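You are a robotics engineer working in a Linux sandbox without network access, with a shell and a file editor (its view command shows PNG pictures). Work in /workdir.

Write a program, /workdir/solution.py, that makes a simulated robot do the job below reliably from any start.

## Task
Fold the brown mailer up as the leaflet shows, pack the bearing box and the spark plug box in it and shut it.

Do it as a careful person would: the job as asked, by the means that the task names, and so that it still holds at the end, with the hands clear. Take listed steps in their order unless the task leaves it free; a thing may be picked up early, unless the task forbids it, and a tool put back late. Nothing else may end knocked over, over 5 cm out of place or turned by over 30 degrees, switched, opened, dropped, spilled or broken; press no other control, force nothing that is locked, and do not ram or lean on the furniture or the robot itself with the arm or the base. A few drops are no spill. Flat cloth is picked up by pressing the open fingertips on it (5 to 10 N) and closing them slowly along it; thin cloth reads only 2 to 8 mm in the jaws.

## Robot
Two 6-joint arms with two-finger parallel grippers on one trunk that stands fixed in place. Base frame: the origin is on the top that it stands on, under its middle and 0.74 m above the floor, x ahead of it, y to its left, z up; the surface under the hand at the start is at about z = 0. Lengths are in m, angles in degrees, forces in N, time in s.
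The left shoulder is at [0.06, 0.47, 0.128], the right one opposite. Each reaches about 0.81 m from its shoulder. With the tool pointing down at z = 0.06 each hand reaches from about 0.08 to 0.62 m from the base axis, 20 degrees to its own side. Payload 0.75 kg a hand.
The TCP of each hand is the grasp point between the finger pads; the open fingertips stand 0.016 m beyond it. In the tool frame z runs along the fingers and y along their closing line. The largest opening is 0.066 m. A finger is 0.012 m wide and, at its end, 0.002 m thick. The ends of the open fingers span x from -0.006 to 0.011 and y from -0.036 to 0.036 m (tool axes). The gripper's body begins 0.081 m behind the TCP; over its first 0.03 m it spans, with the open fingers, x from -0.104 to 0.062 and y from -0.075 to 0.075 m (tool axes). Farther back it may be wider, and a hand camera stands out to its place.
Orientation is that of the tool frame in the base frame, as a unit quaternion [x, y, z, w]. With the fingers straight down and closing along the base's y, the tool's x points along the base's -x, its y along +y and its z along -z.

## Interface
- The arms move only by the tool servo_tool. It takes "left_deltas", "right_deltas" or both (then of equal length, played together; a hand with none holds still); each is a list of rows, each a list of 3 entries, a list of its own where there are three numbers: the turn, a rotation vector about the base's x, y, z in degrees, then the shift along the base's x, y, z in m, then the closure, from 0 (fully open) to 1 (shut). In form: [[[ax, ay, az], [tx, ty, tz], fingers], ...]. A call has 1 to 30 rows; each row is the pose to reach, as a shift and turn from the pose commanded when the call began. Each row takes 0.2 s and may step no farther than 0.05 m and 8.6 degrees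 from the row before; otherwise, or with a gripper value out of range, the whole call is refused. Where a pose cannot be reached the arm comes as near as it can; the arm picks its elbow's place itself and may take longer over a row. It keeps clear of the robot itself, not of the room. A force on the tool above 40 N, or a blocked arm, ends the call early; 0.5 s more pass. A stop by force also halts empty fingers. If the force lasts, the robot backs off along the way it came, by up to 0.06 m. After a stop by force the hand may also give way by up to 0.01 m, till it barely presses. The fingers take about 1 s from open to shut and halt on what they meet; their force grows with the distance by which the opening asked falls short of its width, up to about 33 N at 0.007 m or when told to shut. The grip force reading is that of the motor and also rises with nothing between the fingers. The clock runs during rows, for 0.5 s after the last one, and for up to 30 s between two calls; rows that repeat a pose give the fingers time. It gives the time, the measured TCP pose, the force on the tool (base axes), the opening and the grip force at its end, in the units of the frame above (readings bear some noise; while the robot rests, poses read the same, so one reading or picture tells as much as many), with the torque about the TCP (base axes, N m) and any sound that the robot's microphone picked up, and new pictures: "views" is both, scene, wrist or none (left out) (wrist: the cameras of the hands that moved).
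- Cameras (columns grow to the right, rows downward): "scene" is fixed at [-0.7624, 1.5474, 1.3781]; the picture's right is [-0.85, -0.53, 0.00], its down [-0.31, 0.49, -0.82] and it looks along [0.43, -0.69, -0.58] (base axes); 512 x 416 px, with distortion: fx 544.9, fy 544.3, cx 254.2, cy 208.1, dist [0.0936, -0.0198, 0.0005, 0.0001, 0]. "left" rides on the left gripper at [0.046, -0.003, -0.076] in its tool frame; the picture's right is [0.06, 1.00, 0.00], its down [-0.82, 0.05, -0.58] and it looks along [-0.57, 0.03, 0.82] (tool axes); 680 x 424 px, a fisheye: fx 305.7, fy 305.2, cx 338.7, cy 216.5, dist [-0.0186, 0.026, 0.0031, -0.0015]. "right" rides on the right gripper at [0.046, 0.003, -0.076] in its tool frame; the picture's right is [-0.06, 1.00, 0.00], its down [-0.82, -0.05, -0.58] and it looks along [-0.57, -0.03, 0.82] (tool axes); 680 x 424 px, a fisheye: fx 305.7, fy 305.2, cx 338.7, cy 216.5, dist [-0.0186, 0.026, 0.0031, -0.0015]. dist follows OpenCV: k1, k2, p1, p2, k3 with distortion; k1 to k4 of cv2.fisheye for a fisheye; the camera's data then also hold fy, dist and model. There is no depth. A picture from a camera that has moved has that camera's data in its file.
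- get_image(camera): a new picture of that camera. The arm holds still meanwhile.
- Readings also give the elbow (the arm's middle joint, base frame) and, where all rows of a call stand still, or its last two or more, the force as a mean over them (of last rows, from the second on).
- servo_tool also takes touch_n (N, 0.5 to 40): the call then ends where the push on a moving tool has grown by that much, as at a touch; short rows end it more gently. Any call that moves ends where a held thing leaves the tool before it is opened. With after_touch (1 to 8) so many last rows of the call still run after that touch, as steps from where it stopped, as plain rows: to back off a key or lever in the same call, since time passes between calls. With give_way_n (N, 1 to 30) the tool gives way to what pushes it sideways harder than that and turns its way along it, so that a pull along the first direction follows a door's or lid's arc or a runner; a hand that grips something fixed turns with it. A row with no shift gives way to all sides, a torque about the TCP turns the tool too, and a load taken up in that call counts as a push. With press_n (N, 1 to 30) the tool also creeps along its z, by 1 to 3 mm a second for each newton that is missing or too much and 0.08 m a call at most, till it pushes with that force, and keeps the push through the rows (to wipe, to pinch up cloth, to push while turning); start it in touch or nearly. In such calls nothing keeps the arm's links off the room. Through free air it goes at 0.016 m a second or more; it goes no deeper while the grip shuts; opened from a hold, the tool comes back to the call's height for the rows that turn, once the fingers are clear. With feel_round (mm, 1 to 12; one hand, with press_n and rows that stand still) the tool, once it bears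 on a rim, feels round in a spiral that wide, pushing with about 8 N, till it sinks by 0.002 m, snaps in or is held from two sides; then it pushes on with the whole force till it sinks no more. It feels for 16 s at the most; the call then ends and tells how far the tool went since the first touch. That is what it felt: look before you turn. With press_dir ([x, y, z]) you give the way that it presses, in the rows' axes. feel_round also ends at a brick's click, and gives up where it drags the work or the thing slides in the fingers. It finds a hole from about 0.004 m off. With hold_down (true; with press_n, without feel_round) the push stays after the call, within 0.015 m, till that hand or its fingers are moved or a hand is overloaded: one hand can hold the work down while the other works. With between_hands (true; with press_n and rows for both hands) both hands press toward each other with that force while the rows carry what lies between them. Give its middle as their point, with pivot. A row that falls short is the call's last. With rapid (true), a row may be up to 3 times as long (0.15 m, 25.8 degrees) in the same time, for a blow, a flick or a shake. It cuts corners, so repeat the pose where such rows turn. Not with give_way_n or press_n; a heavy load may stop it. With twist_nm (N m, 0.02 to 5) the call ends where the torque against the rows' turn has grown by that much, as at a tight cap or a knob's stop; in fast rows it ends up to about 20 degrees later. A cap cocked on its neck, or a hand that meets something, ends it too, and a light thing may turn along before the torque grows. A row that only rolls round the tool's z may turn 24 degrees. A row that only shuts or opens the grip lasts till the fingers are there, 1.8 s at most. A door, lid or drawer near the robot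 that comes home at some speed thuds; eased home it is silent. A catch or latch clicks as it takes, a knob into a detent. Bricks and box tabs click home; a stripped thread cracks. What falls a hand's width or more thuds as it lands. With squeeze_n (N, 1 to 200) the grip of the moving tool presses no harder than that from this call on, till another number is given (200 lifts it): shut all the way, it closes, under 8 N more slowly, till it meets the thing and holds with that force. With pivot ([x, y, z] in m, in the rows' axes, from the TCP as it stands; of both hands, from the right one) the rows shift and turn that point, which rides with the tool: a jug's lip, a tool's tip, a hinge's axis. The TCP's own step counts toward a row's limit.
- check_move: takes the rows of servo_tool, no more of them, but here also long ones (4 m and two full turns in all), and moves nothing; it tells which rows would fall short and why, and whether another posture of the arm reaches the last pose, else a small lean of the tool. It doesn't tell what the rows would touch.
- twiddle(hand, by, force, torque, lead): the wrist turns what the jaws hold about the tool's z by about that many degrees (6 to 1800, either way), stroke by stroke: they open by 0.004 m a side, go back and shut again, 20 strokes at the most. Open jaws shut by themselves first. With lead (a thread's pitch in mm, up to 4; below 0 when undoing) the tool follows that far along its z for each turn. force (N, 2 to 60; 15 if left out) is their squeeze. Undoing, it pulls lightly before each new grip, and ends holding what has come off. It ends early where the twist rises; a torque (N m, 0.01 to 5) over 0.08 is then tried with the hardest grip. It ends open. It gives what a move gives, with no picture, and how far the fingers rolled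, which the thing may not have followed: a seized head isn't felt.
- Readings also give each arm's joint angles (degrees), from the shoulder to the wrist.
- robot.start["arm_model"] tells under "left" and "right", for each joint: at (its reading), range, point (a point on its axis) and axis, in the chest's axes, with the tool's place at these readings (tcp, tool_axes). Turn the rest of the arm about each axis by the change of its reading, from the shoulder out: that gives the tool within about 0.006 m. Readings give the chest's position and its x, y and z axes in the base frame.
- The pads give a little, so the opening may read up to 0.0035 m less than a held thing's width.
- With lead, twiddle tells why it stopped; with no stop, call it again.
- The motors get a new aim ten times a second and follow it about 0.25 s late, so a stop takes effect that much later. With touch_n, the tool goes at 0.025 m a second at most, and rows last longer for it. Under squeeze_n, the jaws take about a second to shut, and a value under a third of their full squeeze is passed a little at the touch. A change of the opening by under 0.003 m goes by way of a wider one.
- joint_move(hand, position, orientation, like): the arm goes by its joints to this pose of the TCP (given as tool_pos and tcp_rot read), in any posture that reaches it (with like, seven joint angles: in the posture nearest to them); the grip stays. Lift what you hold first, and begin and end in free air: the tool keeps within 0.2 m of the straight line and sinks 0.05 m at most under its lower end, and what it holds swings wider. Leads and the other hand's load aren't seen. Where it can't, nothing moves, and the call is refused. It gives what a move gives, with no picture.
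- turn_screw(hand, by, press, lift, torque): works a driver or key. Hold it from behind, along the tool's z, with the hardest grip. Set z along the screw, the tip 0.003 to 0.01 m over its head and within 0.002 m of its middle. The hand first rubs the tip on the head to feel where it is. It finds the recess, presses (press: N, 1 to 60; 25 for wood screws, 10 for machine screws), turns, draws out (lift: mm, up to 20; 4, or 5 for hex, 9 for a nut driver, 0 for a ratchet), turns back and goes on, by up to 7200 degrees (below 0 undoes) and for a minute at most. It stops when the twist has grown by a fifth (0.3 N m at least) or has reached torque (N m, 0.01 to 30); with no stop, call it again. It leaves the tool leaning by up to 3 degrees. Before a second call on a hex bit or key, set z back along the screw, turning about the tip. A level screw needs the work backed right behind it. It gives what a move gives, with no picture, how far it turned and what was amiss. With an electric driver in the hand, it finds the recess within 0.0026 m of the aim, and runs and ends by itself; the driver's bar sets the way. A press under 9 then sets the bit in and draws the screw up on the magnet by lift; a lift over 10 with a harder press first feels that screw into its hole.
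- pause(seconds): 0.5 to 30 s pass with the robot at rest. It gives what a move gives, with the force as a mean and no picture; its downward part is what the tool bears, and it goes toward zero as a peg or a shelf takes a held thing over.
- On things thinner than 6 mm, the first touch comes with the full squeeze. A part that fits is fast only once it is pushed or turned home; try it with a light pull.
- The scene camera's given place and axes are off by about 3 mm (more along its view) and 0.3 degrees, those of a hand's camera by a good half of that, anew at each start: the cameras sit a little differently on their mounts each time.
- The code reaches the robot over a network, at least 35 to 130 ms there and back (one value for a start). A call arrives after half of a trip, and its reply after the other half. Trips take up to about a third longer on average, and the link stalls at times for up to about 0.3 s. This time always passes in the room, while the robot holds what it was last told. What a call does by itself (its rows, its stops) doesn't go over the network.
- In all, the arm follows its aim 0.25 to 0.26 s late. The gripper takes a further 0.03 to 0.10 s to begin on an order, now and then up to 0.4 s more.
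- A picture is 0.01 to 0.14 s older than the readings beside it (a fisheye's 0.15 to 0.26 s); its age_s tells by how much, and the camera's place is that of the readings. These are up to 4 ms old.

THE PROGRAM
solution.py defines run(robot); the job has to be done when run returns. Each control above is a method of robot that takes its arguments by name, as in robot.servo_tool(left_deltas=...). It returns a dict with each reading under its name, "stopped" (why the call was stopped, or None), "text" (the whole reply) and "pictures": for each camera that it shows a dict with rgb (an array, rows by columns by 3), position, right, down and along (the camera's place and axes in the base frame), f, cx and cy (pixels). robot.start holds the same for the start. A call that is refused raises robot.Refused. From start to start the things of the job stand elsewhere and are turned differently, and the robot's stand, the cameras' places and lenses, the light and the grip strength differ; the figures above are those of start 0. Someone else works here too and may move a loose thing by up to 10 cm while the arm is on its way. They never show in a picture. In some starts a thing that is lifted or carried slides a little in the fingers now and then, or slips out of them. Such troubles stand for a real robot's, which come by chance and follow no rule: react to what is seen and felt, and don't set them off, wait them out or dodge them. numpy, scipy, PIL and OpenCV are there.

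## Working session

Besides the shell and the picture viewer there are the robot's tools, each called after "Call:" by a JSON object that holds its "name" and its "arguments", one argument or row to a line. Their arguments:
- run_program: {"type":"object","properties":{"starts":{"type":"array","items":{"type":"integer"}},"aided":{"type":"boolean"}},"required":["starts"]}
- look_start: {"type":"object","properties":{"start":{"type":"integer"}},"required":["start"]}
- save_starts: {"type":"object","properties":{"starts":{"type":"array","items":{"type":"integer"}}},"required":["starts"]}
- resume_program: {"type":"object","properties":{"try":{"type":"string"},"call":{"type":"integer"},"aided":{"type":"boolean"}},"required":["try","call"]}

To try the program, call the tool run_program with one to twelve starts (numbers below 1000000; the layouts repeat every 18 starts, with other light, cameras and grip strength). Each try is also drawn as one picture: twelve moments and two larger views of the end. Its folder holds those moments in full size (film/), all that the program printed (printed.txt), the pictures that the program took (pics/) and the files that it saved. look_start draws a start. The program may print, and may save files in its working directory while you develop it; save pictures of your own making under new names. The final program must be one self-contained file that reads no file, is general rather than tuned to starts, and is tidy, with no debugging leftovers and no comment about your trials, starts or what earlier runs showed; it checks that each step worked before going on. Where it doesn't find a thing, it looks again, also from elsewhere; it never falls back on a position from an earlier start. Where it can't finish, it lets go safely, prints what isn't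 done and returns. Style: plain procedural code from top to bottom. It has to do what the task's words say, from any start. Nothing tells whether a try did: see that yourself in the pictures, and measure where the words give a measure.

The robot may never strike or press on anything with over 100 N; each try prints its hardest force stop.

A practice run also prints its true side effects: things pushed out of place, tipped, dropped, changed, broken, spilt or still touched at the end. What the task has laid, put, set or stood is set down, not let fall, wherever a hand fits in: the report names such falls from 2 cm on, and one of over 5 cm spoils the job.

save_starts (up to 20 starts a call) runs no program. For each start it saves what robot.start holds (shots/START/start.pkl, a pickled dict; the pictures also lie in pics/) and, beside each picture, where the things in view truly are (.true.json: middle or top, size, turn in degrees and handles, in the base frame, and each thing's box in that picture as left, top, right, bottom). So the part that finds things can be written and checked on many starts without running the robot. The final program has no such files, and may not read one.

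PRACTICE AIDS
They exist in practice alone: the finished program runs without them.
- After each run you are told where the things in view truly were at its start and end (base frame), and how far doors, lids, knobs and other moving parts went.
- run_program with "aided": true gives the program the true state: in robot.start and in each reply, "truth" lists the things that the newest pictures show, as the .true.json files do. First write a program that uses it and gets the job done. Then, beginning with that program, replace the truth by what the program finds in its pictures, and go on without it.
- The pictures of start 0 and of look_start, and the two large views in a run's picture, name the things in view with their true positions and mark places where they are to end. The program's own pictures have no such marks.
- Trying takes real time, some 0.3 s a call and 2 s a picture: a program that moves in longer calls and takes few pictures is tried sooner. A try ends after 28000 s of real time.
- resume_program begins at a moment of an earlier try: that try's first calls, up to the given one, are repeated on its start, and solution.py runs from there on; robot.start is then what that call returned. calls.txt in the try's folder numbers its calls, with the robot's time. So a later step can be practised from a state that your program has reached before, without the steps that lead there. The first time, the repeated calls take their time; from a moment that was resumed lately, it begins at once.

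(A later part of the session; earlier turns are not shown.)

```bash
cd /workdir; cat src/20_mailer.py src/35_look.py src/40_hands.py
```

```text
# ---------------------------------------------------------------- the mailer's shape
# Mailer frame (mm): origin under the middle of the base, u (x) to its right, v (y) toward the lid.

CARD = 3.0
MIDDLE = np.array([0, 0.04, 0])                # of the flat blank, in m
SIDE = {"left": -1, "right": 1}


def mirrored(half):
    return half + [(-u, v) for u, v in half[::-1] if u]


def list_panels():
    """name: (parent, a point on the crease, the way out from the crease, outline when flat)."""
    panels = {
        "base": (None, (0, 0), (1, 0), mirrored([(93.3, -56.5), (93.3, 56.5)])),
        "front wall": ("base", (0, -56.5), (0, -1),
                       mirrored([(0, -109.5), (7, -112.5), (10, -119.5), (90, -119.5), (90, -56.5)])),
        "back wall": ("base", (0, 56.5), (0, 1), mirrored([(90, 56.5), (90, 119.6)])),
        "lid": ("back wall", (0, 119.6), (0, 1), mirrored([(82.1, 119.6), (82.1, 229.2)])),
        "tuck flap": ("lid", (0, 229.2), (0, 1),
                      mirrored([(77.5, 229.2), (77.5, 266), (75, 276), (68, 283), (58, 285.8)]))}
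    ear = [(90, 59.5), (142.5, 60), (142.5, 101), (115.5, 116), (90, 117.5)]
    wing = [(82.1, 121), (86, 121), (95, 124), (108, 133), (122, 149), (136.5, 171), (136.5, 203), (82.1, 222)]
    inner = [(163.2, 54), (224.5, 51), (224.5, 41), (227, 39), (227, 21), (224.5, 19)]
    for side, s in SIDE.items():
        for name, parent, crease, outline in (
                ("front ear", "front wall", 90, [(u, -v) for u, v in ear]),
                ("back ear", "back wall", 90, ear),
                ("lid wing", "lid", 82.1, wing),
                ("outer wall", "base", 93.3, [(93.3, -58), (156.3, -58), (156.3, 58), (93.3, 58)]),
                ("wall top", side + " outer wall", 156.3, [(156.3, -55), (163.2, -54), (163.2, 54), (156.3, 55)]),
                ("inner wall", side + " wall top", 163.2, [(u, -v) for u, v in inner] + inner[::-1])):
            panels[side + " " + name] = (parent, (s * crease, 0), (s, 0), [(s * u, v) for u, v in outline][::s])
    return panels


PANELS = list_panels()


def panel_frames(angles):
    """For each panel, the move (mm) from its place in the flat blank to its place at these angles (degrees)."""
    frames = {}
    for name, (parent, point, out, _) in PANELS.items():
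        axis = np.array([out[1], -out[0], 0.0])
        bend = hinge(axis, np.array([*point, CARD / 2]), np.radians(angles.get(name, 0)))
        frames[name] = frames[parent] @ bend if parent else np.eye(4)
    return frames


# ---------------------------------------------------------------- looking

BOXES = {"bearing box": np.array([0.052, 0.052, 0.018]), "spark plug box": np.array([0.088, 0.024, 0.021])}
EYE = (0.15, 0.23, 0.27)                       # for the left hand; the right one mirrors it
CALIBRATION_EYES = [(EYE, 0), ((0.29, 0.21, 0.22), 25), ((0.2, 0.22, 0.17), -35), ((0.12, 0.2, 0.21), 40)]
BOX_VIEWS = [((0.13, 0.28, 0.3), (0.25, 0.3, 0)), ((0.22, 0.26, 0.3), (0.05, 0.28, 0)), (EYE, (0.25, 0.02, 0)),
             ((0.2, 0.38, 0.28), (0.3, 0.42, 0)), ((0.16, 0.2, 0.3), (0.02, 0.14, 0))]


def own_side(hand, point):
    return np.multiply(point, (1, -SIDE[hand], 1))


def viewing(hand, eye, target, roll=0):
    """The tool's pose when its camera looks from eye at target."""
    along = unit(target - eye)
    down = unit(Z - along * along[2])
    R = np.column_stack([np.cross(down, along), down, along]) @ turn(Z * np.radians(roll) * SIDE[hand])
    return frame(R, eye) @ inverse(S[hand]["mount"])


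def take_pictures(poses):
    play({hand: route(hand, pose, OPEN_WIDTH) for hand, pose in poses.items()}, rest=1)
    return [photograph(hand) for hand in poses]


def photograph(camera):
    picture = dict(S["robot"].get_image(camera=camera)["pictures"][camera], camera=camera)
    if camera in HANDS:
        return dict(picture, q=S[camera]["q"], pose=where(camera) @ S[camera]["mount"])
    return dict(picture, pose=camera_pose(picture))


def look(expected=(), hands=HANDS, spot=(0, 10, 30)):
    """Measure where the mailer lies and how its flaps stand. Those in expected have just been moved."""
    S["angles"].update(expected)
    target = apply(S["M"], np.divide(spot, 1000))
    follow_mailer(take_pictures({hand: viewing(hand, own_side(hand, EYE), target) for hand in hands}), list(expected))


def look_at_all():
    look(dict(S["angles"]))


def calibrate():
    pictures = []
    for eye, roll in CALIBRATION_EYES:
        target = apply(S["M"], MIDDLE) if pictures else np.array([0.16, 0, 0])
        pictures += take_pictures({hand: viewing(hand, own_side(hand, eye), target, roll) for hand in HANDS})
        if len(pictures) == 2:
            pictures.append(photograph("scene"))
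            find_blank(pictures)
    fit_offsets(pictures)
    for hand in HANDS:
        S[hand]["goal"] = forward(S[hand], S[hand]["wanted"] + S[hand]["offset"])[0]


def find_boxes(names=BOXES):
    missing = list(names)
    for eye, target in BOX_VIEWS:
        pictures = take_pictures({hand: viewing(hand, own_side(hand, eye), own_side(hand, target)) for hand in HANDS})
        missing = [name for name in missing if not any(find_box(name, picture) for picture in pictures)]
        if not missing:
            return
    raise Failed("find the " + " and the ".join(missing))


def look_at_box(name, hand):
    if not find_box(name, photograph(hand)):
        find_boxes([name])


# ---------------------------------------------------------------- poses about the mailer (mm, degrees, its frame)

def other(hand):
    return HANDS[hand == "left"]


def pointing(hand, out, back, camera):
    """A tool pointing down whose body leans to the hand's own side and to the back.
    Its camera stands at a bearing from that side toward the back."""
    s, bearing = SIDE[hand], np.radians(camera)
    along = [-s * np.tan(np.radians(out)), -np.tan(np.radians(back)), -1]
    return tool_pose(np.zeros(3), along, np.array([s * np.cos(bearing), np.sin(bearing), 0]))[:3, :3]


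def facing(out, lean, camera, pitch=0):
    """A tool pointing down whose fingers close along out. It leans toward out and pitches away from its camera."""
    across = np.cross(Z, out)
    R = tool_pose(np.zeros(3), -out * np.tan(np.radians(lean)) - Z, across * np.sign(across @ camera))[:3, :3]
    return R @ turn(Y * np.radians(pitch))


def tip_at(point, R, toward=-Z, opening=0.0, base=None):
    """The pose whose fingertips reach just to this point in the direction toward."""
    half = np.array([5.75, opening * 500 + 2, 0])
    middle = np.asarray(point, float) - toward * (np.abs(toward @ R) @ half)
    return (S["M"] if base is None else base) @ frame(R, (middle - R @ [2.75, 0, 1000 * TIP]) / 1000)


def finger_at(point, R, side, opening):
    """The pose that has the end of the finger on this side at the point."""
    end = [2.75, np.sign(side @ R[:, 1]) * (opening * 500 + 1), 1000 * TIP]
    return S["M"] @ frame(R, (np.asarray(point, float) - R @ end) / 1000)


def backed(pose, by):
    return pose @ frame(p=-Z * by / 1000)


def raised(pose, by):
    return frame(p=Z * by / 1000) @ pose


def pushing(pose, force):
    """A stop at which the fingertips exert this force (N)."""
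    return pose, S["M"][:3, :3] @ force


def flap_frame(flap, changes):
    """Where a flap lies when these angles differ from those last seen."""
    return panel_frames({**S["angles"], **changes})[flap]


def side_angles(hand, outer, top, inner):
    return {hand + " outer wall": outer, hand + " wall top": top, hand + " inner wall": inner}


def push_stop(flap, spot, changes, R, force, off=0):
    """The stop at which the shut fingertips push on a spot of a flap's outer face, or stand off it."""
    T = flap_frame(flap, changes)
    return pushing(tip_at(apply(T, [*spot, -off]), R, T[:3, 2]), T[:3, 2] * force)


def finger_stop(flap, spot, changes, R, side, opening, force, off=0):
    """The stop at which one of the open fingers pushes on a spot of a flap's outer face, or stands off it."""
    T = flap_frame(flap, changes)
    return (*pushing(finger_at(apply(T, [*spot, -off]), R, side, opening), T[:3, 2] * force), opening)


def hook_stop(flap, edge, out, changes, R, force, depth=18):
    """The stop at which a finger reaches so deep under a flap's edge: on its pad, or with its end on the face."""
    T = flap_frame(flap, changes)
    way = R[:, 2] if R[:, 2] @ T[:3, 2] < 0 else T[:3, :3] @ -out
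    return pushing(finger_at(apply(T, [*edge, 0]) + way * depth, R, out, 0.03), T[:3, 2] * force)


def wall_stop(hand, v, z, pitch, force=0, lean=0, opening=0.0095, u=94.8):
    """The stop at which the fingers straddle a side wall, the outer one at u, and press downward."""
    s = SIDE[hand]
    return pushing(finger_at((s * u, v, z), facing(s * X, lean, Y, pitch), s * X, opening), -Z * force)


def flap_grasp(hand, flap, spot, changes, slant):
    """The pose that has a flap of the lid between the fingers, which point toward the lid's crease and inward."""
    s, slant, T = SIDE[hand], np.radians(slant), flap_frame(flap, changes)
    R = T[:3, :3] @ tool_pose(np.zeros(3), [-s * np.sin(slant), -np.cos(slant), 0], s * X)[:3, :3]
    return S["M"] @ frame(R, (apply(T, [*spot, CARD / 2]) - R @ [2.75, 0, 1000 * TIP]) / 1000)


# ---------------------------------------------------------------- holding the mailer and letting go

def hold_down(hand, point, R, force=18, opening=0.0):
    pose = tip_at(point, R, opening=opening)
    travel(hand, backed(pose, 100), opening)
    move(hand, backed(pose, 10), step=0.015)
    settle(hand)
    move(hand, pose, pushing(pose, -Z * force), step=0.003)


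def let_go(hand, by=100):
    pose = S[hand]["goal"]
    play({hand: fill(hand, [pose, raised(pose, 8)], 0.004)})
    move(hand, backed(raised(pose, 8), by), step=0.02)


def hold_wall(hand):
    """Pinch this hand's finished side wall and press it on the bench."""
    pose = wall_stop(hand, -25, 44, 16)[0]
    travel(hand, raised(pose, 76), 0.04)
    move(hand, pose, step=0.012)
    settle(hand)
    move(hand, pose, opening=0.0, rest=4)
    move(hand, pushing(pose, -Z * 10), step=0.003)


def release_wall(hand):
    pose = S[hand]["goal"]
    move(hand, pose)
    move(hand, pose, opening=0.035, rest=4)
    move(hand, raised(pose, 75), step=0.015)


def step_away(hand, way, by):
    move(hand, frame(p=S["M"][:3, :3] @ unit(way) * by / 1000) @ S[hand]["goal"], step=0.008)


def withdraw():
    """Slacken both hands, part their fingers and draw them back out of the work."""
    for hand in HANDS:
        start_afresh(hand)
    for hand in HANDS:
        for way in (backed, raised):
            pose = S[hand]["goal"]
            try:
                move(hand, pose, opening=max(S[hand]["opening"], 0.025), rest=3)
                move(hand, way(pose, 110 if pose[2, 3] < 0.16 else 50 * (pose[2, 3] < 0.22)), step=0.012)
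                break
            except Failed as trouble:
                print("drawing back:", trouble)
```

```bash
cd /workdir; cat src/50_job.py
```

```text
# ---------------------------------------------------------------- moving the blank

SIDE_SPOTS = [((-175, 0), (175, 0))]
DRAG_SPOTS = SIDE_SPOTS + [((s * u, v), (-s * 118, -85)) for s in (-1, 1) for u, v in ((118, 85), (108, 180), (40, 258))]
DRAG_SPOTS += [((s * 40, 258), (s * 45, -92)) for s in (-1, 1)]


def facing_away(x, y):
    """The mailer at this place with its lid away from the robot."""
    return frame(turn(-Z * np.pi / 2), (x, y, 0))


def off_by(goal):
    return (np.linalg.norm(apply(goal, MIDDLE) - apply(S["M"], MIDDLE)),
            turn_vector(goal[:3, :3] @ S["M"][:3, :3].T)[2])


def may_press(hand, point):
    return -SIDE[hand] * point[1] > 0.08 and -0.02 < point[0] < 0.33 and np.hypot(*point[:2]) > 0.14


def slide_blank(goal, pairs):
    """One stroke toward goal, with a fingertip of each hand pressed on one of a pair of spots."""
    distance, angle = off_by(goal)
    steps = [(t, 0) for t in np.linspace(0, 1, int(distance / 0.008) + 2)]
    steps += [(1, t) for t in np.linspace(0, 1, int(abs(angle) / 0.04) + 2)]
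    begin, end = apply(S["M"], MIDDLE), apply(goal, MIDDLE)
    way = []
    for shift, swing in steps:
        R = turn(Z * angle * swing * 1.05) @ S["M"][:3, :3]
        way.append(frame(R, begin + (end - begin) * shift * 1.05 - R @ MIDDLE))
    best = (0, None)
    for pair in pairs:
        spots = sorted((np.array([*spot, 0]) / 1000 for spot in pair), key=lambda spot: -apply(way[0], spot)[1])
        tracks = {hand: [apply(T, spot) for T in way] for hand, spot in zip(HANDS, spots)}
        fine = [all(may_press(hand, tracks[hand][k]) for hand in HANDS) for k in range(len(way))]
        best = max(best, ((fine + [False]).index(False), tracks), key=lambda option: option[0])
    count, tracks = best
    if count < 2:
        raise Failed("the blank lies where the hands cannot move it")

    def over(hand, k, height):
        return tip_at(Z * height, pointing(hand, 12, 0, 100), base=frame(goal[:3, :3], tracks[hand][k]))

    def go(rows, height, step, force=0):
        play({hand: fill(hand, [(over(hand, k, height), -Z * force) for k in rows], step) for hand in HANDS})

    play({hand: route(hand, over(hand, 0, 60), 0.0) for hand in HANDS})
    go([0], 11, 0.012)
    go([0], CARD, 0.003, 6)
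    go(range(count), CARD, 0.02, 6)
    go([count - 1], 15, 0.004)
    go([count - 1], 60, 0.02)
    S["M"] = way[count - 1]
    look()


def place(x, y, pairs=SIDE_SPOTS):
    goal = facing_away(x, y)
    for _ in range(9):
        distance, angle = off_by(goal)
        if distance < 0.015 and abs(angle) < np.radians(5):
            return
        slide_blank(goal, pairs)
    raise Failed("the blank does not come to its place")


# ---------------------------------------------------------------- front and back walls, ears

def lift_edge(hand, flap, edge, out, R, angle, push, lift, follow, joints):
    """Push a finger's pad against a flat flap's cut edge and bend the flap up by friction, till a finger fits under."""
    def at(a, beyond, force):
        T = panel_frames({flap: a})[flap]
        turned = panel_frames({flap: follow * a})[flap][:3, :3] @ R
        return pushing(finger_at(apply(T, [*edge, 0] + out * (beyond + 1)), turned, out, 0.03), T[:3, :3] @ force)

    for tries in range(5):
        if apply(flap_frame(flap, {}), [*edge, 0])[2] > 9:
            return
        if tries == 4:
            raise Failed(f"the {flap} does not lift")
        beside = at(0, 8, -Z * 3)
        travel(hand, raised(beside[0], 70), 0.03)
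        move(hand, raised(beside[0], 7), step=0.012)
        settle(hand)
        move(hand, beside, at(0, 0, -Z * 3 - out * 2), at(0, 0, -Z * 2 - out * push), step=0.002)
        move(hand, *[at(a, 0, Z * lift * min(1, a / 16) - out * push) for a in np.linspace(0, angle, 9)],
             step=0.003, rest=8)
        move(hand, at(0.7 * angle, 0, Z * lift / 2 - out * push), at(0.45 * angle, 0, -out * push / 2),
             at(0.45 * angle, 12, np.zeros(3)), step=0.004)
        move(hand, raised(S[hand]["goal"], 50), step=0.015)
        look({**dict.fromkeys(joints, 0), flap: 0.35 * angle}, [hand], (*np.multiply(edge, 0.7), 0))


def reach_under(hand, edge, out, R, depth, opening):
    """Slide a finger along the bench to under a lifted edge."""
    def at(beyond, height):
        return finger_at([*edge, height] + out * beyond, R, out, opening)

    travel(hand, at(20, 70), opening)
    move(hand, at(20, 10), step=0.012)
    settle(hand)
    move(hand, at(16, 4), at(-depth, 4), step=0.005)


def start_back_wall():
    """Lift the lid by a corner, so that the blank can go farther out without meeting anything."""
    place(0.11, 0.05)
    hold_down("left", (8, 13, CARD), pointing("left", 19, -27, -88), 17)
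    edge, out = (98, 216.5), unit([0.33, 0.944, 0])
    lift_edge("right", "lid", edge, out, facing(out, 15, X), 40, 14, 2, 0.5, ["back wall"])
    R, spot = facing(out, 40, X), np.add(edge, -24 * out[:2])

    def at(wall, lid, force):
        return finger_stop("lid", spot, {"back wall": wall, "lid": lid}, R, out, 0.064, force)

    reach_under("right", edge, out, R, 24, 0.064)
    move("right", *[at(wall, 17, 3) for wall in (0, 15, 30, 45, 60, 70)], step=0.006)
    wait(5)
    move("right", at(50, 13, 1), at(30, 9, 0), step=0.008)
    step_away("right", out - 0.3 * Z, 40)
    move("right", raised(S["right"]["goal"], 60))
    let_go("left")
    look({"back wall": 30, "lid": 14})


def raise_front_wall():
    place(0.21, 0.05)
    hold_down("right", (-26, 21, CARD), pointing("right", 22, 20, 96))
    edge, R = (-65, -119.5), facing(-Y, 38, X)
    lift_edge("left", "front wall", edge, -Y, facing(-Y, 28, X), 48, 16, 5, 0, [])

    def at(wall, force, depth=18):
        return hook_stop("front wall", edge, -Y, {"front wall": wall}, R, force, depth)

    begin = S["angles"]["front wall"]
    if begin < 30:
        reach_under("left", edge, -Y, R, 18, 0.03)
    else:
        travel("left", backed(at(begin - 15, 0)[0], 60), 0.03)
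        move("left", at(begin - 15, 0), step=0.01)
    move("left", *[at(wall, 8) for wall in (40, 65, 90, 120, 150) if wall > begin], step=0.005)
    wait(6)
    move("left", at(120, 4), at(90, 0), at(65, 0), step=0.008)
    move("left", backed(S["left"]["goal"], 70))
    let_go("right")
    look({"front wall": 84})


def raise_back_wall():
    place(0.21, 0.05)
    hold_down("right", (150, 0, CARD), pointing("right", 44, 0, 0), opening=0.064)
    upright, slanted = pointing("left", 20, 28, 86), pointing("left", 12, 32, 86)

    def drag(wall, lid, force, behind=8):
        T = flap_frame("lid", {"back wall": wall, "lid": lid})
        way = upright[:, 2] if upright[:, 2] @ T[:3, 2] < 0 else T[:3, :3] @ unit([0.33, -0.944, 0])
        return pushing(tip_at(apply(T, [-104, 215, 0]) + way * 20 + Y * behind, upright, -Y), -Y * force)

    def on_lid(wall, lid, spot, R, force):
        return push_stop("lid", spot, {"back wall": wall, "lid": lid}, R, force)

    def on_wall(wall, force):
        return push_stop("back wall", (0, 110), {"back wall": wall}, slanted, force)

    wall, lid = S["angles"]["back wall"], S["angles"]["lid"]
    begin = drag(wall, lid, 0, 20)
    travel("left", backed(begin[0], 50), 0.0)
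    move("left", begin, step=0.01)
    move("left", drag(wall + 2, lid + 8, 2), drag(max(wall + 4, 55), 26, 2), on_lid(80, 26, (-85, 190), upright, 2),
         on_lid(95, 18, (-50, 140), slanted, 3), on_wall(105, 5), on_wall(125, 5), on_wall(150, 7), step=0.007)
    wait(6)
    move("left", on_wall(130, 4), on_wall(110, 2), on_wall(90, 0), on_wall(70, 0), step=0.008)
    move("left", backed(S["left"]["goal"], 70))
    step_away("left", [-1, 0, 0.4], 170)
    let_go("right")
    look({"back wall": 86, "lid": 13})


def fold_ear(hand, end):
    place(0.25, 0)
    s, ear, wall = SIDE[hand], f"{hand} {end} ear", end + " wall"
    hold_down(other(hand), (-26 * s, 0, CARD), pointing(other(hand), 12, -17, 88))
    first, last = np.array(((52, 20, 89), (53, -24, 89)) if end == "back" else ((52, -15, 120), (48, 15, 80)))
    begin, spot = S["angles"][ear], (127 * s, 74 if end == "back" else -74)

    def at(angle, force, off=0):
        R = pointing(hand, *first + (last - first) * np.clip((angle + 7) / 160, 0, 1))
        standing = np.interp(angle - begin, (0, 35), (S["angles"][wall], 85))
        return push_stop(ear, spot, {ear: angle, wall: standing}, R, force, off)

    travel(hand, backed(at(begin, 0, 14)[0], 70), 0.0)
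    move(hand, at(begin, 0, 14), step=0.012)
    move(hand, *[at(angle, 3) for angle in np.linspace(begin + 7, 151, 11)], step=0.006)
    wait(5)
    move(hand, at(130, 1.5), at(110, 0), at(90, 0), at(72, 0), step=0.008)
    move(hand, backed(S[hand]["goal"], 80))
    let_go(other(hand))
    look({ear: 87, wall: 73})


def erect_wall(end):
    """Folding the ears presses a wall outward: stand it up again."""
    wall, inward = end + " wall", -Y if end == "back" else Y
    hold_down("left", (-10, -5, CARD), pointing("left", 20, -8, 100))
    R = pointing("right", 50, 40, 100) if end == "back" else pointing("right", 12, -32, -80)
    begin = min(S["angles"][wall], 75) - 20
    poses = [push_stop(wall, (75, 97 if end == "back" else -100), {wall: a}, R, 0)[0] for a in np.linspace(begin, 93, 4)]
    beside = tip_at((200, 50, 100), pointing("right", 30, 10, 80))
    approach = [beside, backed(poses[0], 70)] if end == "back" else [backed(poses[0], 70)]
    for pose in approach:
        travel("right", pose, 0.0)
    move("right", poses[0], step=0.012)
    move("right", *poses[1:-1], pushing(poses[-1], inward * 2), step=0.005, rest=5)
    move("right", *poses[::-1], step=0.008)
    for pose in approach[::-1]:
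        travel("right", pose)
    let_go("left")
    look({wall: 85})


# ---------------------------------------------------------------- side walls

def raise_side(hand):
    s, flap = SIDE[hand], hand + " inner wall"
    edge, R = (224.5 * s, 0), facing(s * X, 38, -Y, 5)
    lift_edge(hand, flap, edge, s * X, facing(s * X, 22, -Y, 10), 50, 15, 4, 0, [hand + " outer wall"])

    def at(outer, rest, force):
        return hook_stop(flap, edge, s * X, side_angles(hand, outer, 0.2 * rest, 0.8 * rest), R, force)

    reach_under(hand, edge, s * X, R, 18, 0.03)
    move(hand, at(2, 30, 2), at(10, 40, 3), at(30, 52, 3), at(50, 58, 3), at(70, 62, 3), step=0.006)
    wait(4)
    move(hand, at(55, 52, 1), at(40, 42, 0), at(25, 32, 0), step=0.008)
    move(hand, backed(S[hand]["goal"], 50), raised(backed(S[hand]["goal"], 80), 30), step=0.015)


def roll_side(hand):
    """With the inner of the open fingers, stand the side up and roll it over the ears."""
    s, flap = SIDE[hand], hand + " inner wall"

    def at(u, z, lean, pitch, force):
        return pushing(finger_at((s * u, -15, z), facing(s * X, lean, Y, pitch), -s * X, 0.04), -s * X * force)

    def on(top, inner, depth, force):
        return finger_stop(flap, (s * (163.2 + depth), -15), side_angles(hand, 90, top, inner),
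                           facing(s * X, 15, Y, 12), -s * X, 0.04, force, 1)

    travel(hand, at(200, 120, 0, 0, 0)[0], 0.04)
    move(hand, at(200, 80, 0, 0, 0), at(150, 82, 5, 5, 2), at(105, 85, 12, 10, 3), step=0.008)
    for stop in (on(10, 30, 17, 6), on(20, 35, 17, 12), on(40, 35, 17, 13), on(65, 35, 17, 13), on(92, 35, 17, 13)):
        move(hand, stop, step=0.003)
    wait(3)
    move(hand, on(88, 42, 30, 7), on(88, 50, 38, 6), step=0.003)


def pinch_side(hand):
    """Shut the fingers low on the doubled wall, which draws its inner half upright."""
    def at(z, lean, opening):
        return (*wall_stop(hand, -15, z, 8, 3, lean, opening, 96), opening)

    move(hand, at(22, 8, 0.04), at(14, 0, 0.034), step=0.003)
    for lean, opening in ((-3, 0.026), (-4, 0.02), (-4, 0.015), (-2, 0.011)):
        move(hand, at(14, lean, opening), step=0.003, rest=2)
    move(hand, wall_stop(hand, -15, 14, 8), opening=0.022, rest=3)


def press_tabs_home(hand):
    """Pinch the doubled wall and push it down till both tabs have clicked into their slots."""
    high, low = wall_stop(hand, -15, 30, 8)[0], wall_stop(hand, -15, 26, 8)[0]
    for opening in (0.008, 0.008, 0.007, 0.006):
        move(hand, high, step=0.005)
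        move(hand, high, opening=opening, rest=4)
        move(hand, pushing(high, -Z * 10), pushing(low, -Z * 18), step=0.001, rest=3)
        move(hand, low, step=0.002)
        move(hand, low, opening=0.022, rest=4)
        if S["clicks"] >= 2:
            break
    move(hand, raised(high, 90), step=0.012)


def fold_side(hand):
    s, holder = SIDE[hand], other(hand)
    if S["locked"][holder]:
        hold_wall(holder)
    else:
        place(0.25, 0)
        hold_down(holder, (-10 * s, -5, CARD), pointing(holder, 20, -8, 100))
    if S["angles"][hand + " outer wall"] < 25:
        raise_side(hand)
    S["clicks"] = 0
    roll_side(hand)
    if not S["locked"][holder]:
        let_go(holder, 60)
        step_away(holder, [-s, -0.25, 0.1], 110)
    pinch_side(hand)
    press_tabs_home(hand)
    if S["locked"][holder]:
        release_wall(holder)
    look({**side_angles(hand, 90, 82, 97), hand + " front ear": 90, hand + " back ear": 90})
    S["locked"][hand] = S["clicks"] >= 2 and S["angles"][hand + " outer wall"] > 80


# ---------------------------------------------------------------- the two boxes

def box_grasp(T, pitch=12):
    """The grasp of a box that lies at T, with the camera toward the box's x."""
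    return tip_at(Z * 4, facing(Y, 0, X, pitch), base=T)


def above(hand, pose, height):
    """This far (mm) back from a pose, and not so near the arm's own foot that the elbow must lean back."""
    pose = backed(pose, height)
    away = (pose[:3, 3] - S[hand]["points"][0]) * (1, 1, 0)
    return frame(p=unit(away) * max(0, 0.19 - np.linalg.norm(away)) * height / 100) @ pose


def in_mailer(T):
    return np.abs(apply(inverse(S["M"]), T[:3, 3])[:2] / (0.09, 0.06)).max() < 1


def pick_up(name):
    """Grasp a box where it is seen from close by, and give the hand that has it."""
    size = BOXES[name]
    for _ in range(4):
        T = S[name]
        hand = HANDS[int(T[1, 3] < 0)]
        camera = S["M"][:3, 1] if in_mailer(T) else S[hand]["points"][0] - T[:3, 3]
        turns = np.radians(np.arange(0, 360, 90 if size[0] == size[1] else 180))
        pose = box_grasp(max((T @ frame(turn(Z * a)) for a in turns), key=lambda T: T[:3, 0] @ camera))
        travel(hand, above(hand, pose, 100), OPEN_WIDTH, rest=1)
        look_at_box(name, hand)
        if np.linalg.norm(S[name][:3, 3] - T[:3, 3]) < 0.002 and abs(S[name][:3, 0] @ T[:3, 1]) < 0.05:
            break
    move(hand, backed(pose, 28), step=0.015, opening=min(size[1] + 0.02, OPEN_WIDTH))
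    settle(hand)
    move(hand, pose, step=0.006)
    if miss(hand)[2] > 0.008:
        raise Failed(f"the fingers came down on the {name}")
    move(hand, pose, opening=size[1] - 0.008, rest=5)
    if abs(S[hand]["opening"] - size[1] + 0.001) > 0.004:
        raise Failed(f"the {name} is not between the fingers")
    return hand


def carry(name, goal_for, height):
    """Pick a box up, carry it at this height (mm) and set it down where goal_for puts it for the hand that has it."""
    hand = pick_up(name)
    begin, goal = S[hand]["goal"], goal_for(hand)
    end = box_grasp(goal)
    move(hand, backed(begin, 16), above(hand, begin, height), step=0.012, carrying=True)
    if in_mailer(goal) and not in_mailer(begin):
        travel(hand, box_grasp(S["M"] @ frame(turn(Z * np.pi / 2), (0.19 * SIDE[hand], -0.03, height / 1000))), carrying=True)
    travel(hand, backed(end, height), carrying=True)
    move(hand, backed(end, 10), step=0.01, carrying=True)
    move(hand, end, (end, -Z * 3), step=0.003, carrying=True)
    move(hand, end, opening=BOXES[name][1] + 0.01, rest=4)
    move(hand, backed(end, 100), step=0.012)
    S[name] = goal
    move(hand, S[hand]["goal"], opening=OPEN_WIDTH, rest=3)
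    look_at_box(name, hand)


def corners(name):
    return apply(S[name], np.array([(x, y, 0) for x in (-0.5, 0.5) for y in (-0.5, 0.5)]) * BOXES[name])


def out_of_the_way(name):
    x, y, _ = corners(name).T
    return (np.abs(y) > np.interp(x, (0, 0.08), (0.24, 0.295))).all()


def put_aside(name):
    carry(name, lambda hand: frame(turn(Z * np.pi), (0.21, -0.345 * SIDE[hand], 0)), 16)


def packed(name):
    u, v, _ = 1000 * apply(inverse(S["M"]), corners(name)).T
    return np.abs(u).max() < 76 and v.min() > -47 and v.max() < 60


def pack(name):
    def slot(hand):
        there = [apply(inverse(S["M"]), S[box][:3, 3])[0] for box in BOXES if box != name and packed(box)]
        u = (-np.sign(there[0]) if there else SIDE[hand]) * (0.048 - BOXES[name][1] / 2)
        return S["M"] @ frame(turn(Z * np.pi / 2), (u, 0.004, CARD / 1000))

    carry(name, slot, 90)
    look()


# ---------------------------------------------------------------- the lid

def bend_wing(hand):
    """Turn a wing between loosely shut fingers, which spares the lid's own crease."""
    wing, angles = hand + " lid wing", S["angles"]
    hold_wall(other(hand))

    def at(angle):
        lid = np.interp(angle - angles[wing], (0, 30), (angles["lid"], 84 - angles["back wall"]))
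        return flap_grasp(hand, wing, (112 * SIDE[hand], 183), {"lid": lid, wing: angle}, 30)

    begin = at(angles[wing])
    travel(hand, backed(begin, 70), 0.04)
    move(hand, begin, step=0.012)
    settle(hand)
    move(hand, begin, opening=0.004, rest=4)
    move(hand, *[at(angle) for angle in np.linspace(angles[wing], 115, 8)], step=0.01)
    wait(3)
    move(hand, at(95), at(80), at(65), step=0.01, opening=0.012)
    move(hand, at(65), opening=0.03, rest=2)
    move(hand, backed(at(65), 70), step=0.015)
    release_wall(other(hand))
    look({wing: 63, "lid": 10}, spot=(0, 30, 90))


def flatten_wing(hand):
    """Push a half-bent wing on and pinch it against the lid, so that it stays square."""
    s, wing, R = SIDE[hand], hand + " lid wing", pointing(hand, 55, 5, 0)
    hold_wall(other(hand))

    def at(angle, force=3, off=3):
        return finger_stop(wing, (120 * s, 175), {wing: angle}, R, -Y, 0.064, force, off)

    def pinch(opening):
        return finger_stop("lid", (46 * s, 172), {}, R, Y, opening, 0, 1)

    begin = S["angles"][wing]
    travel(hand, backed(at(begin, 0, 18)[0], 70), 0.064)
    move(hand, at(begin, 0, 18), step=0.012)
    move(hand, *[at(angle) for angle in np.linspace(begin, 125, 5)], step=0.006)
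    move(hand, pinch(0.045), pinch(0.016), step=0.003, rest=4)
    wait(5)
    move(hand, pinch(0.064), step=0.005, rest=3)
    move(hand, backed(S[hand]["goal"], 90), step=0.012)
    release_wall(other(hand))
    look({wing: 95, "lid": 12}, spot=(0, 30, 90))


def hold_rim():
    hold_down("right", (91, -8, 66), pointing("right", 45, 0, 0), opening=0.06)


def bend_tuck():
    angles = S["angles"]
    hold_rim()

    def at(angle):
        lid = np.interp(angle - angles["tuck flap"], (0, 60), (angles["lid"], 87 - angles["back wall"]))
        return flap_grasp("left", "tuck flap", (-20, 247), {"lid": lid, "tuck flap": angle}, 15)

    begin = at(angles["tuck flap"])
    travel("left", backed(begin, 70), 0.04)
    move("left", begin, step=0.012)
    settle("left")
    move("left", begin, opening=0.004, rest=4)
    move("left", *[at(angle) for angle in np.linspace(angles["tuck flap"], 100, 8)], step=0.01)
    wait(5)
    move("left", at(85), at(70), at(55), step=0.01, opening=0.012)
    move("left", at(55), opening=0.03, rest=2)
    move("left", backed(at(55), 60), step=0.015)
    let_go("right")
    look({"tuck flap": 47, "lid": 11}, spot=(0, 30, 110))


def shut_lid():
    """One finger keeps the tuck flap bent and leads it behind the front wall; the other then presses the lid down."""
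    hold_rim()

    def leaning(front):
        return turn(X * np.radians(max(front, -25))) @ pointing("left", 25, 0, 0)

    def on_tuck(lid, tuck, force=3.3, depth=38, slant=45, off=2):
        return finger_stop("tuck flap", (20, 229.2 + depth), {"back wall": 84, "lid": lid, "tuck flap": tuck},
                           leaning(lid - 96 + slant), -Y, 0.056, force, off)

    def on_lid(lid, front, force):
        return finger_stop("lid", (20, 184), {"back wall": 84, "lid": lid}, leaning(front), Y, 0.062, force, 2)

    lid, tuck = S["angles"]["lid"] + S["angles"]["back wall"] - 84, S["angles"]["tuck flap"]
    begin = on_tuck(lid, tuck, 0, 44, 55, 18)
    travel("left", raised(begin[0], 40), 0.056)
    move("left", begin, step=0.012)
    settle("left")
    move("left", on_tuck(lid + 3, tuck + 15, 2, 44, 52), on_tuck(lid + 11, max(80, tuck + 20), 3.3, 42, 48), step=0.004)
    for angle in np.linspace(min(lid + 15, 70), 76, 5):
        move("left", on_tuck(angle, 100), step=0.005)
    move("left", on_lid(80, 15, 4), on_lid(88, 5, 6), on_lid(96, 0, 8), on_lid(97, 0, 12), step=0.004)
    wait(3)
    move("left", on_lid(96, 0, 0), step=0.005)
    move("left", backed(S["left"]["goal"], 90), step=0.012)
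    let_go("right")
    look({"lid": 97, "tuck flap": 82})


# ---------------------------------------------------------------- the job

def carry_out(what, done, step, *arguments):
    """Do a step till it is seen to be done."""
    for _ in range(4):
        if done():
            return
        try:
            step(*arguments)
        except Failed as trouble:
            print(f"{what}: {trouble}")
            withdraw()
            look_at_all()
    if not done():
        raise Failed(what)


def bend(flap, least, step, *arguments):
    carry_out(f"fold the {flap}", lambda: S["angles"][flap] >= least, step, *arguments)


def do_job():
    calibrate()
    find_boxes()
    for name in BOXES:
        carry_out(f"move the {name} aside", lambda: out_of_the_way(name), put_aside, name)
    carry_out("turn the blank round", lambda: abs(off_by(facing_away(0.11, 0.05))[1]) < 0.25 and off_by(facing_away(0.13, 0.02))[0] < 0.07,
              place, 0.13, 0, DRAG_SPOTS)
    bend("back wall", 20, start_back_wall)
    bend("front wall", 72, raise_front_wall)
    bend("back wall", 72, raise_back_wall)
    for hand in ("right", "left"):
        for end in ("back", "front"):
            bend(f"{hand} {end} ear", 72, fold_ear, hand, end)
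    for end in ("front", "back"):
        bend(end + " wall", 80, erect_wall, end)
    for hand in ("right", "left"):
        carry_out(f"lock the {hand} side", lambda: S["locked"][hand], fold_side, hand)
    for name in BOXES:
        carry_out(f"pack the {name}", lambda: packed(name), pack, name)
    for hand in ("right", "left"):
        bend(hand + " lid wing", 45, bend_wing, hand)
        bend(hand + " lid wing", 84, flatten_wing, hand)
    bend("tuck flap", 38, bend_tuck)
    bend("lid", 88, shut_lid)


def run(robot):
    set_up_arms(robot)
    S.update(angles=dict.fromkeys(list(PANELS)[1:], 0.0), locked=dict.fromkeys(HANDS, False))
    try:
        do_job()
        print("The mailer is folded, packed and shut.")
    except Failed as trouble:
        withdraw()
        print("Not done, with all that follows it:", trouble)
```

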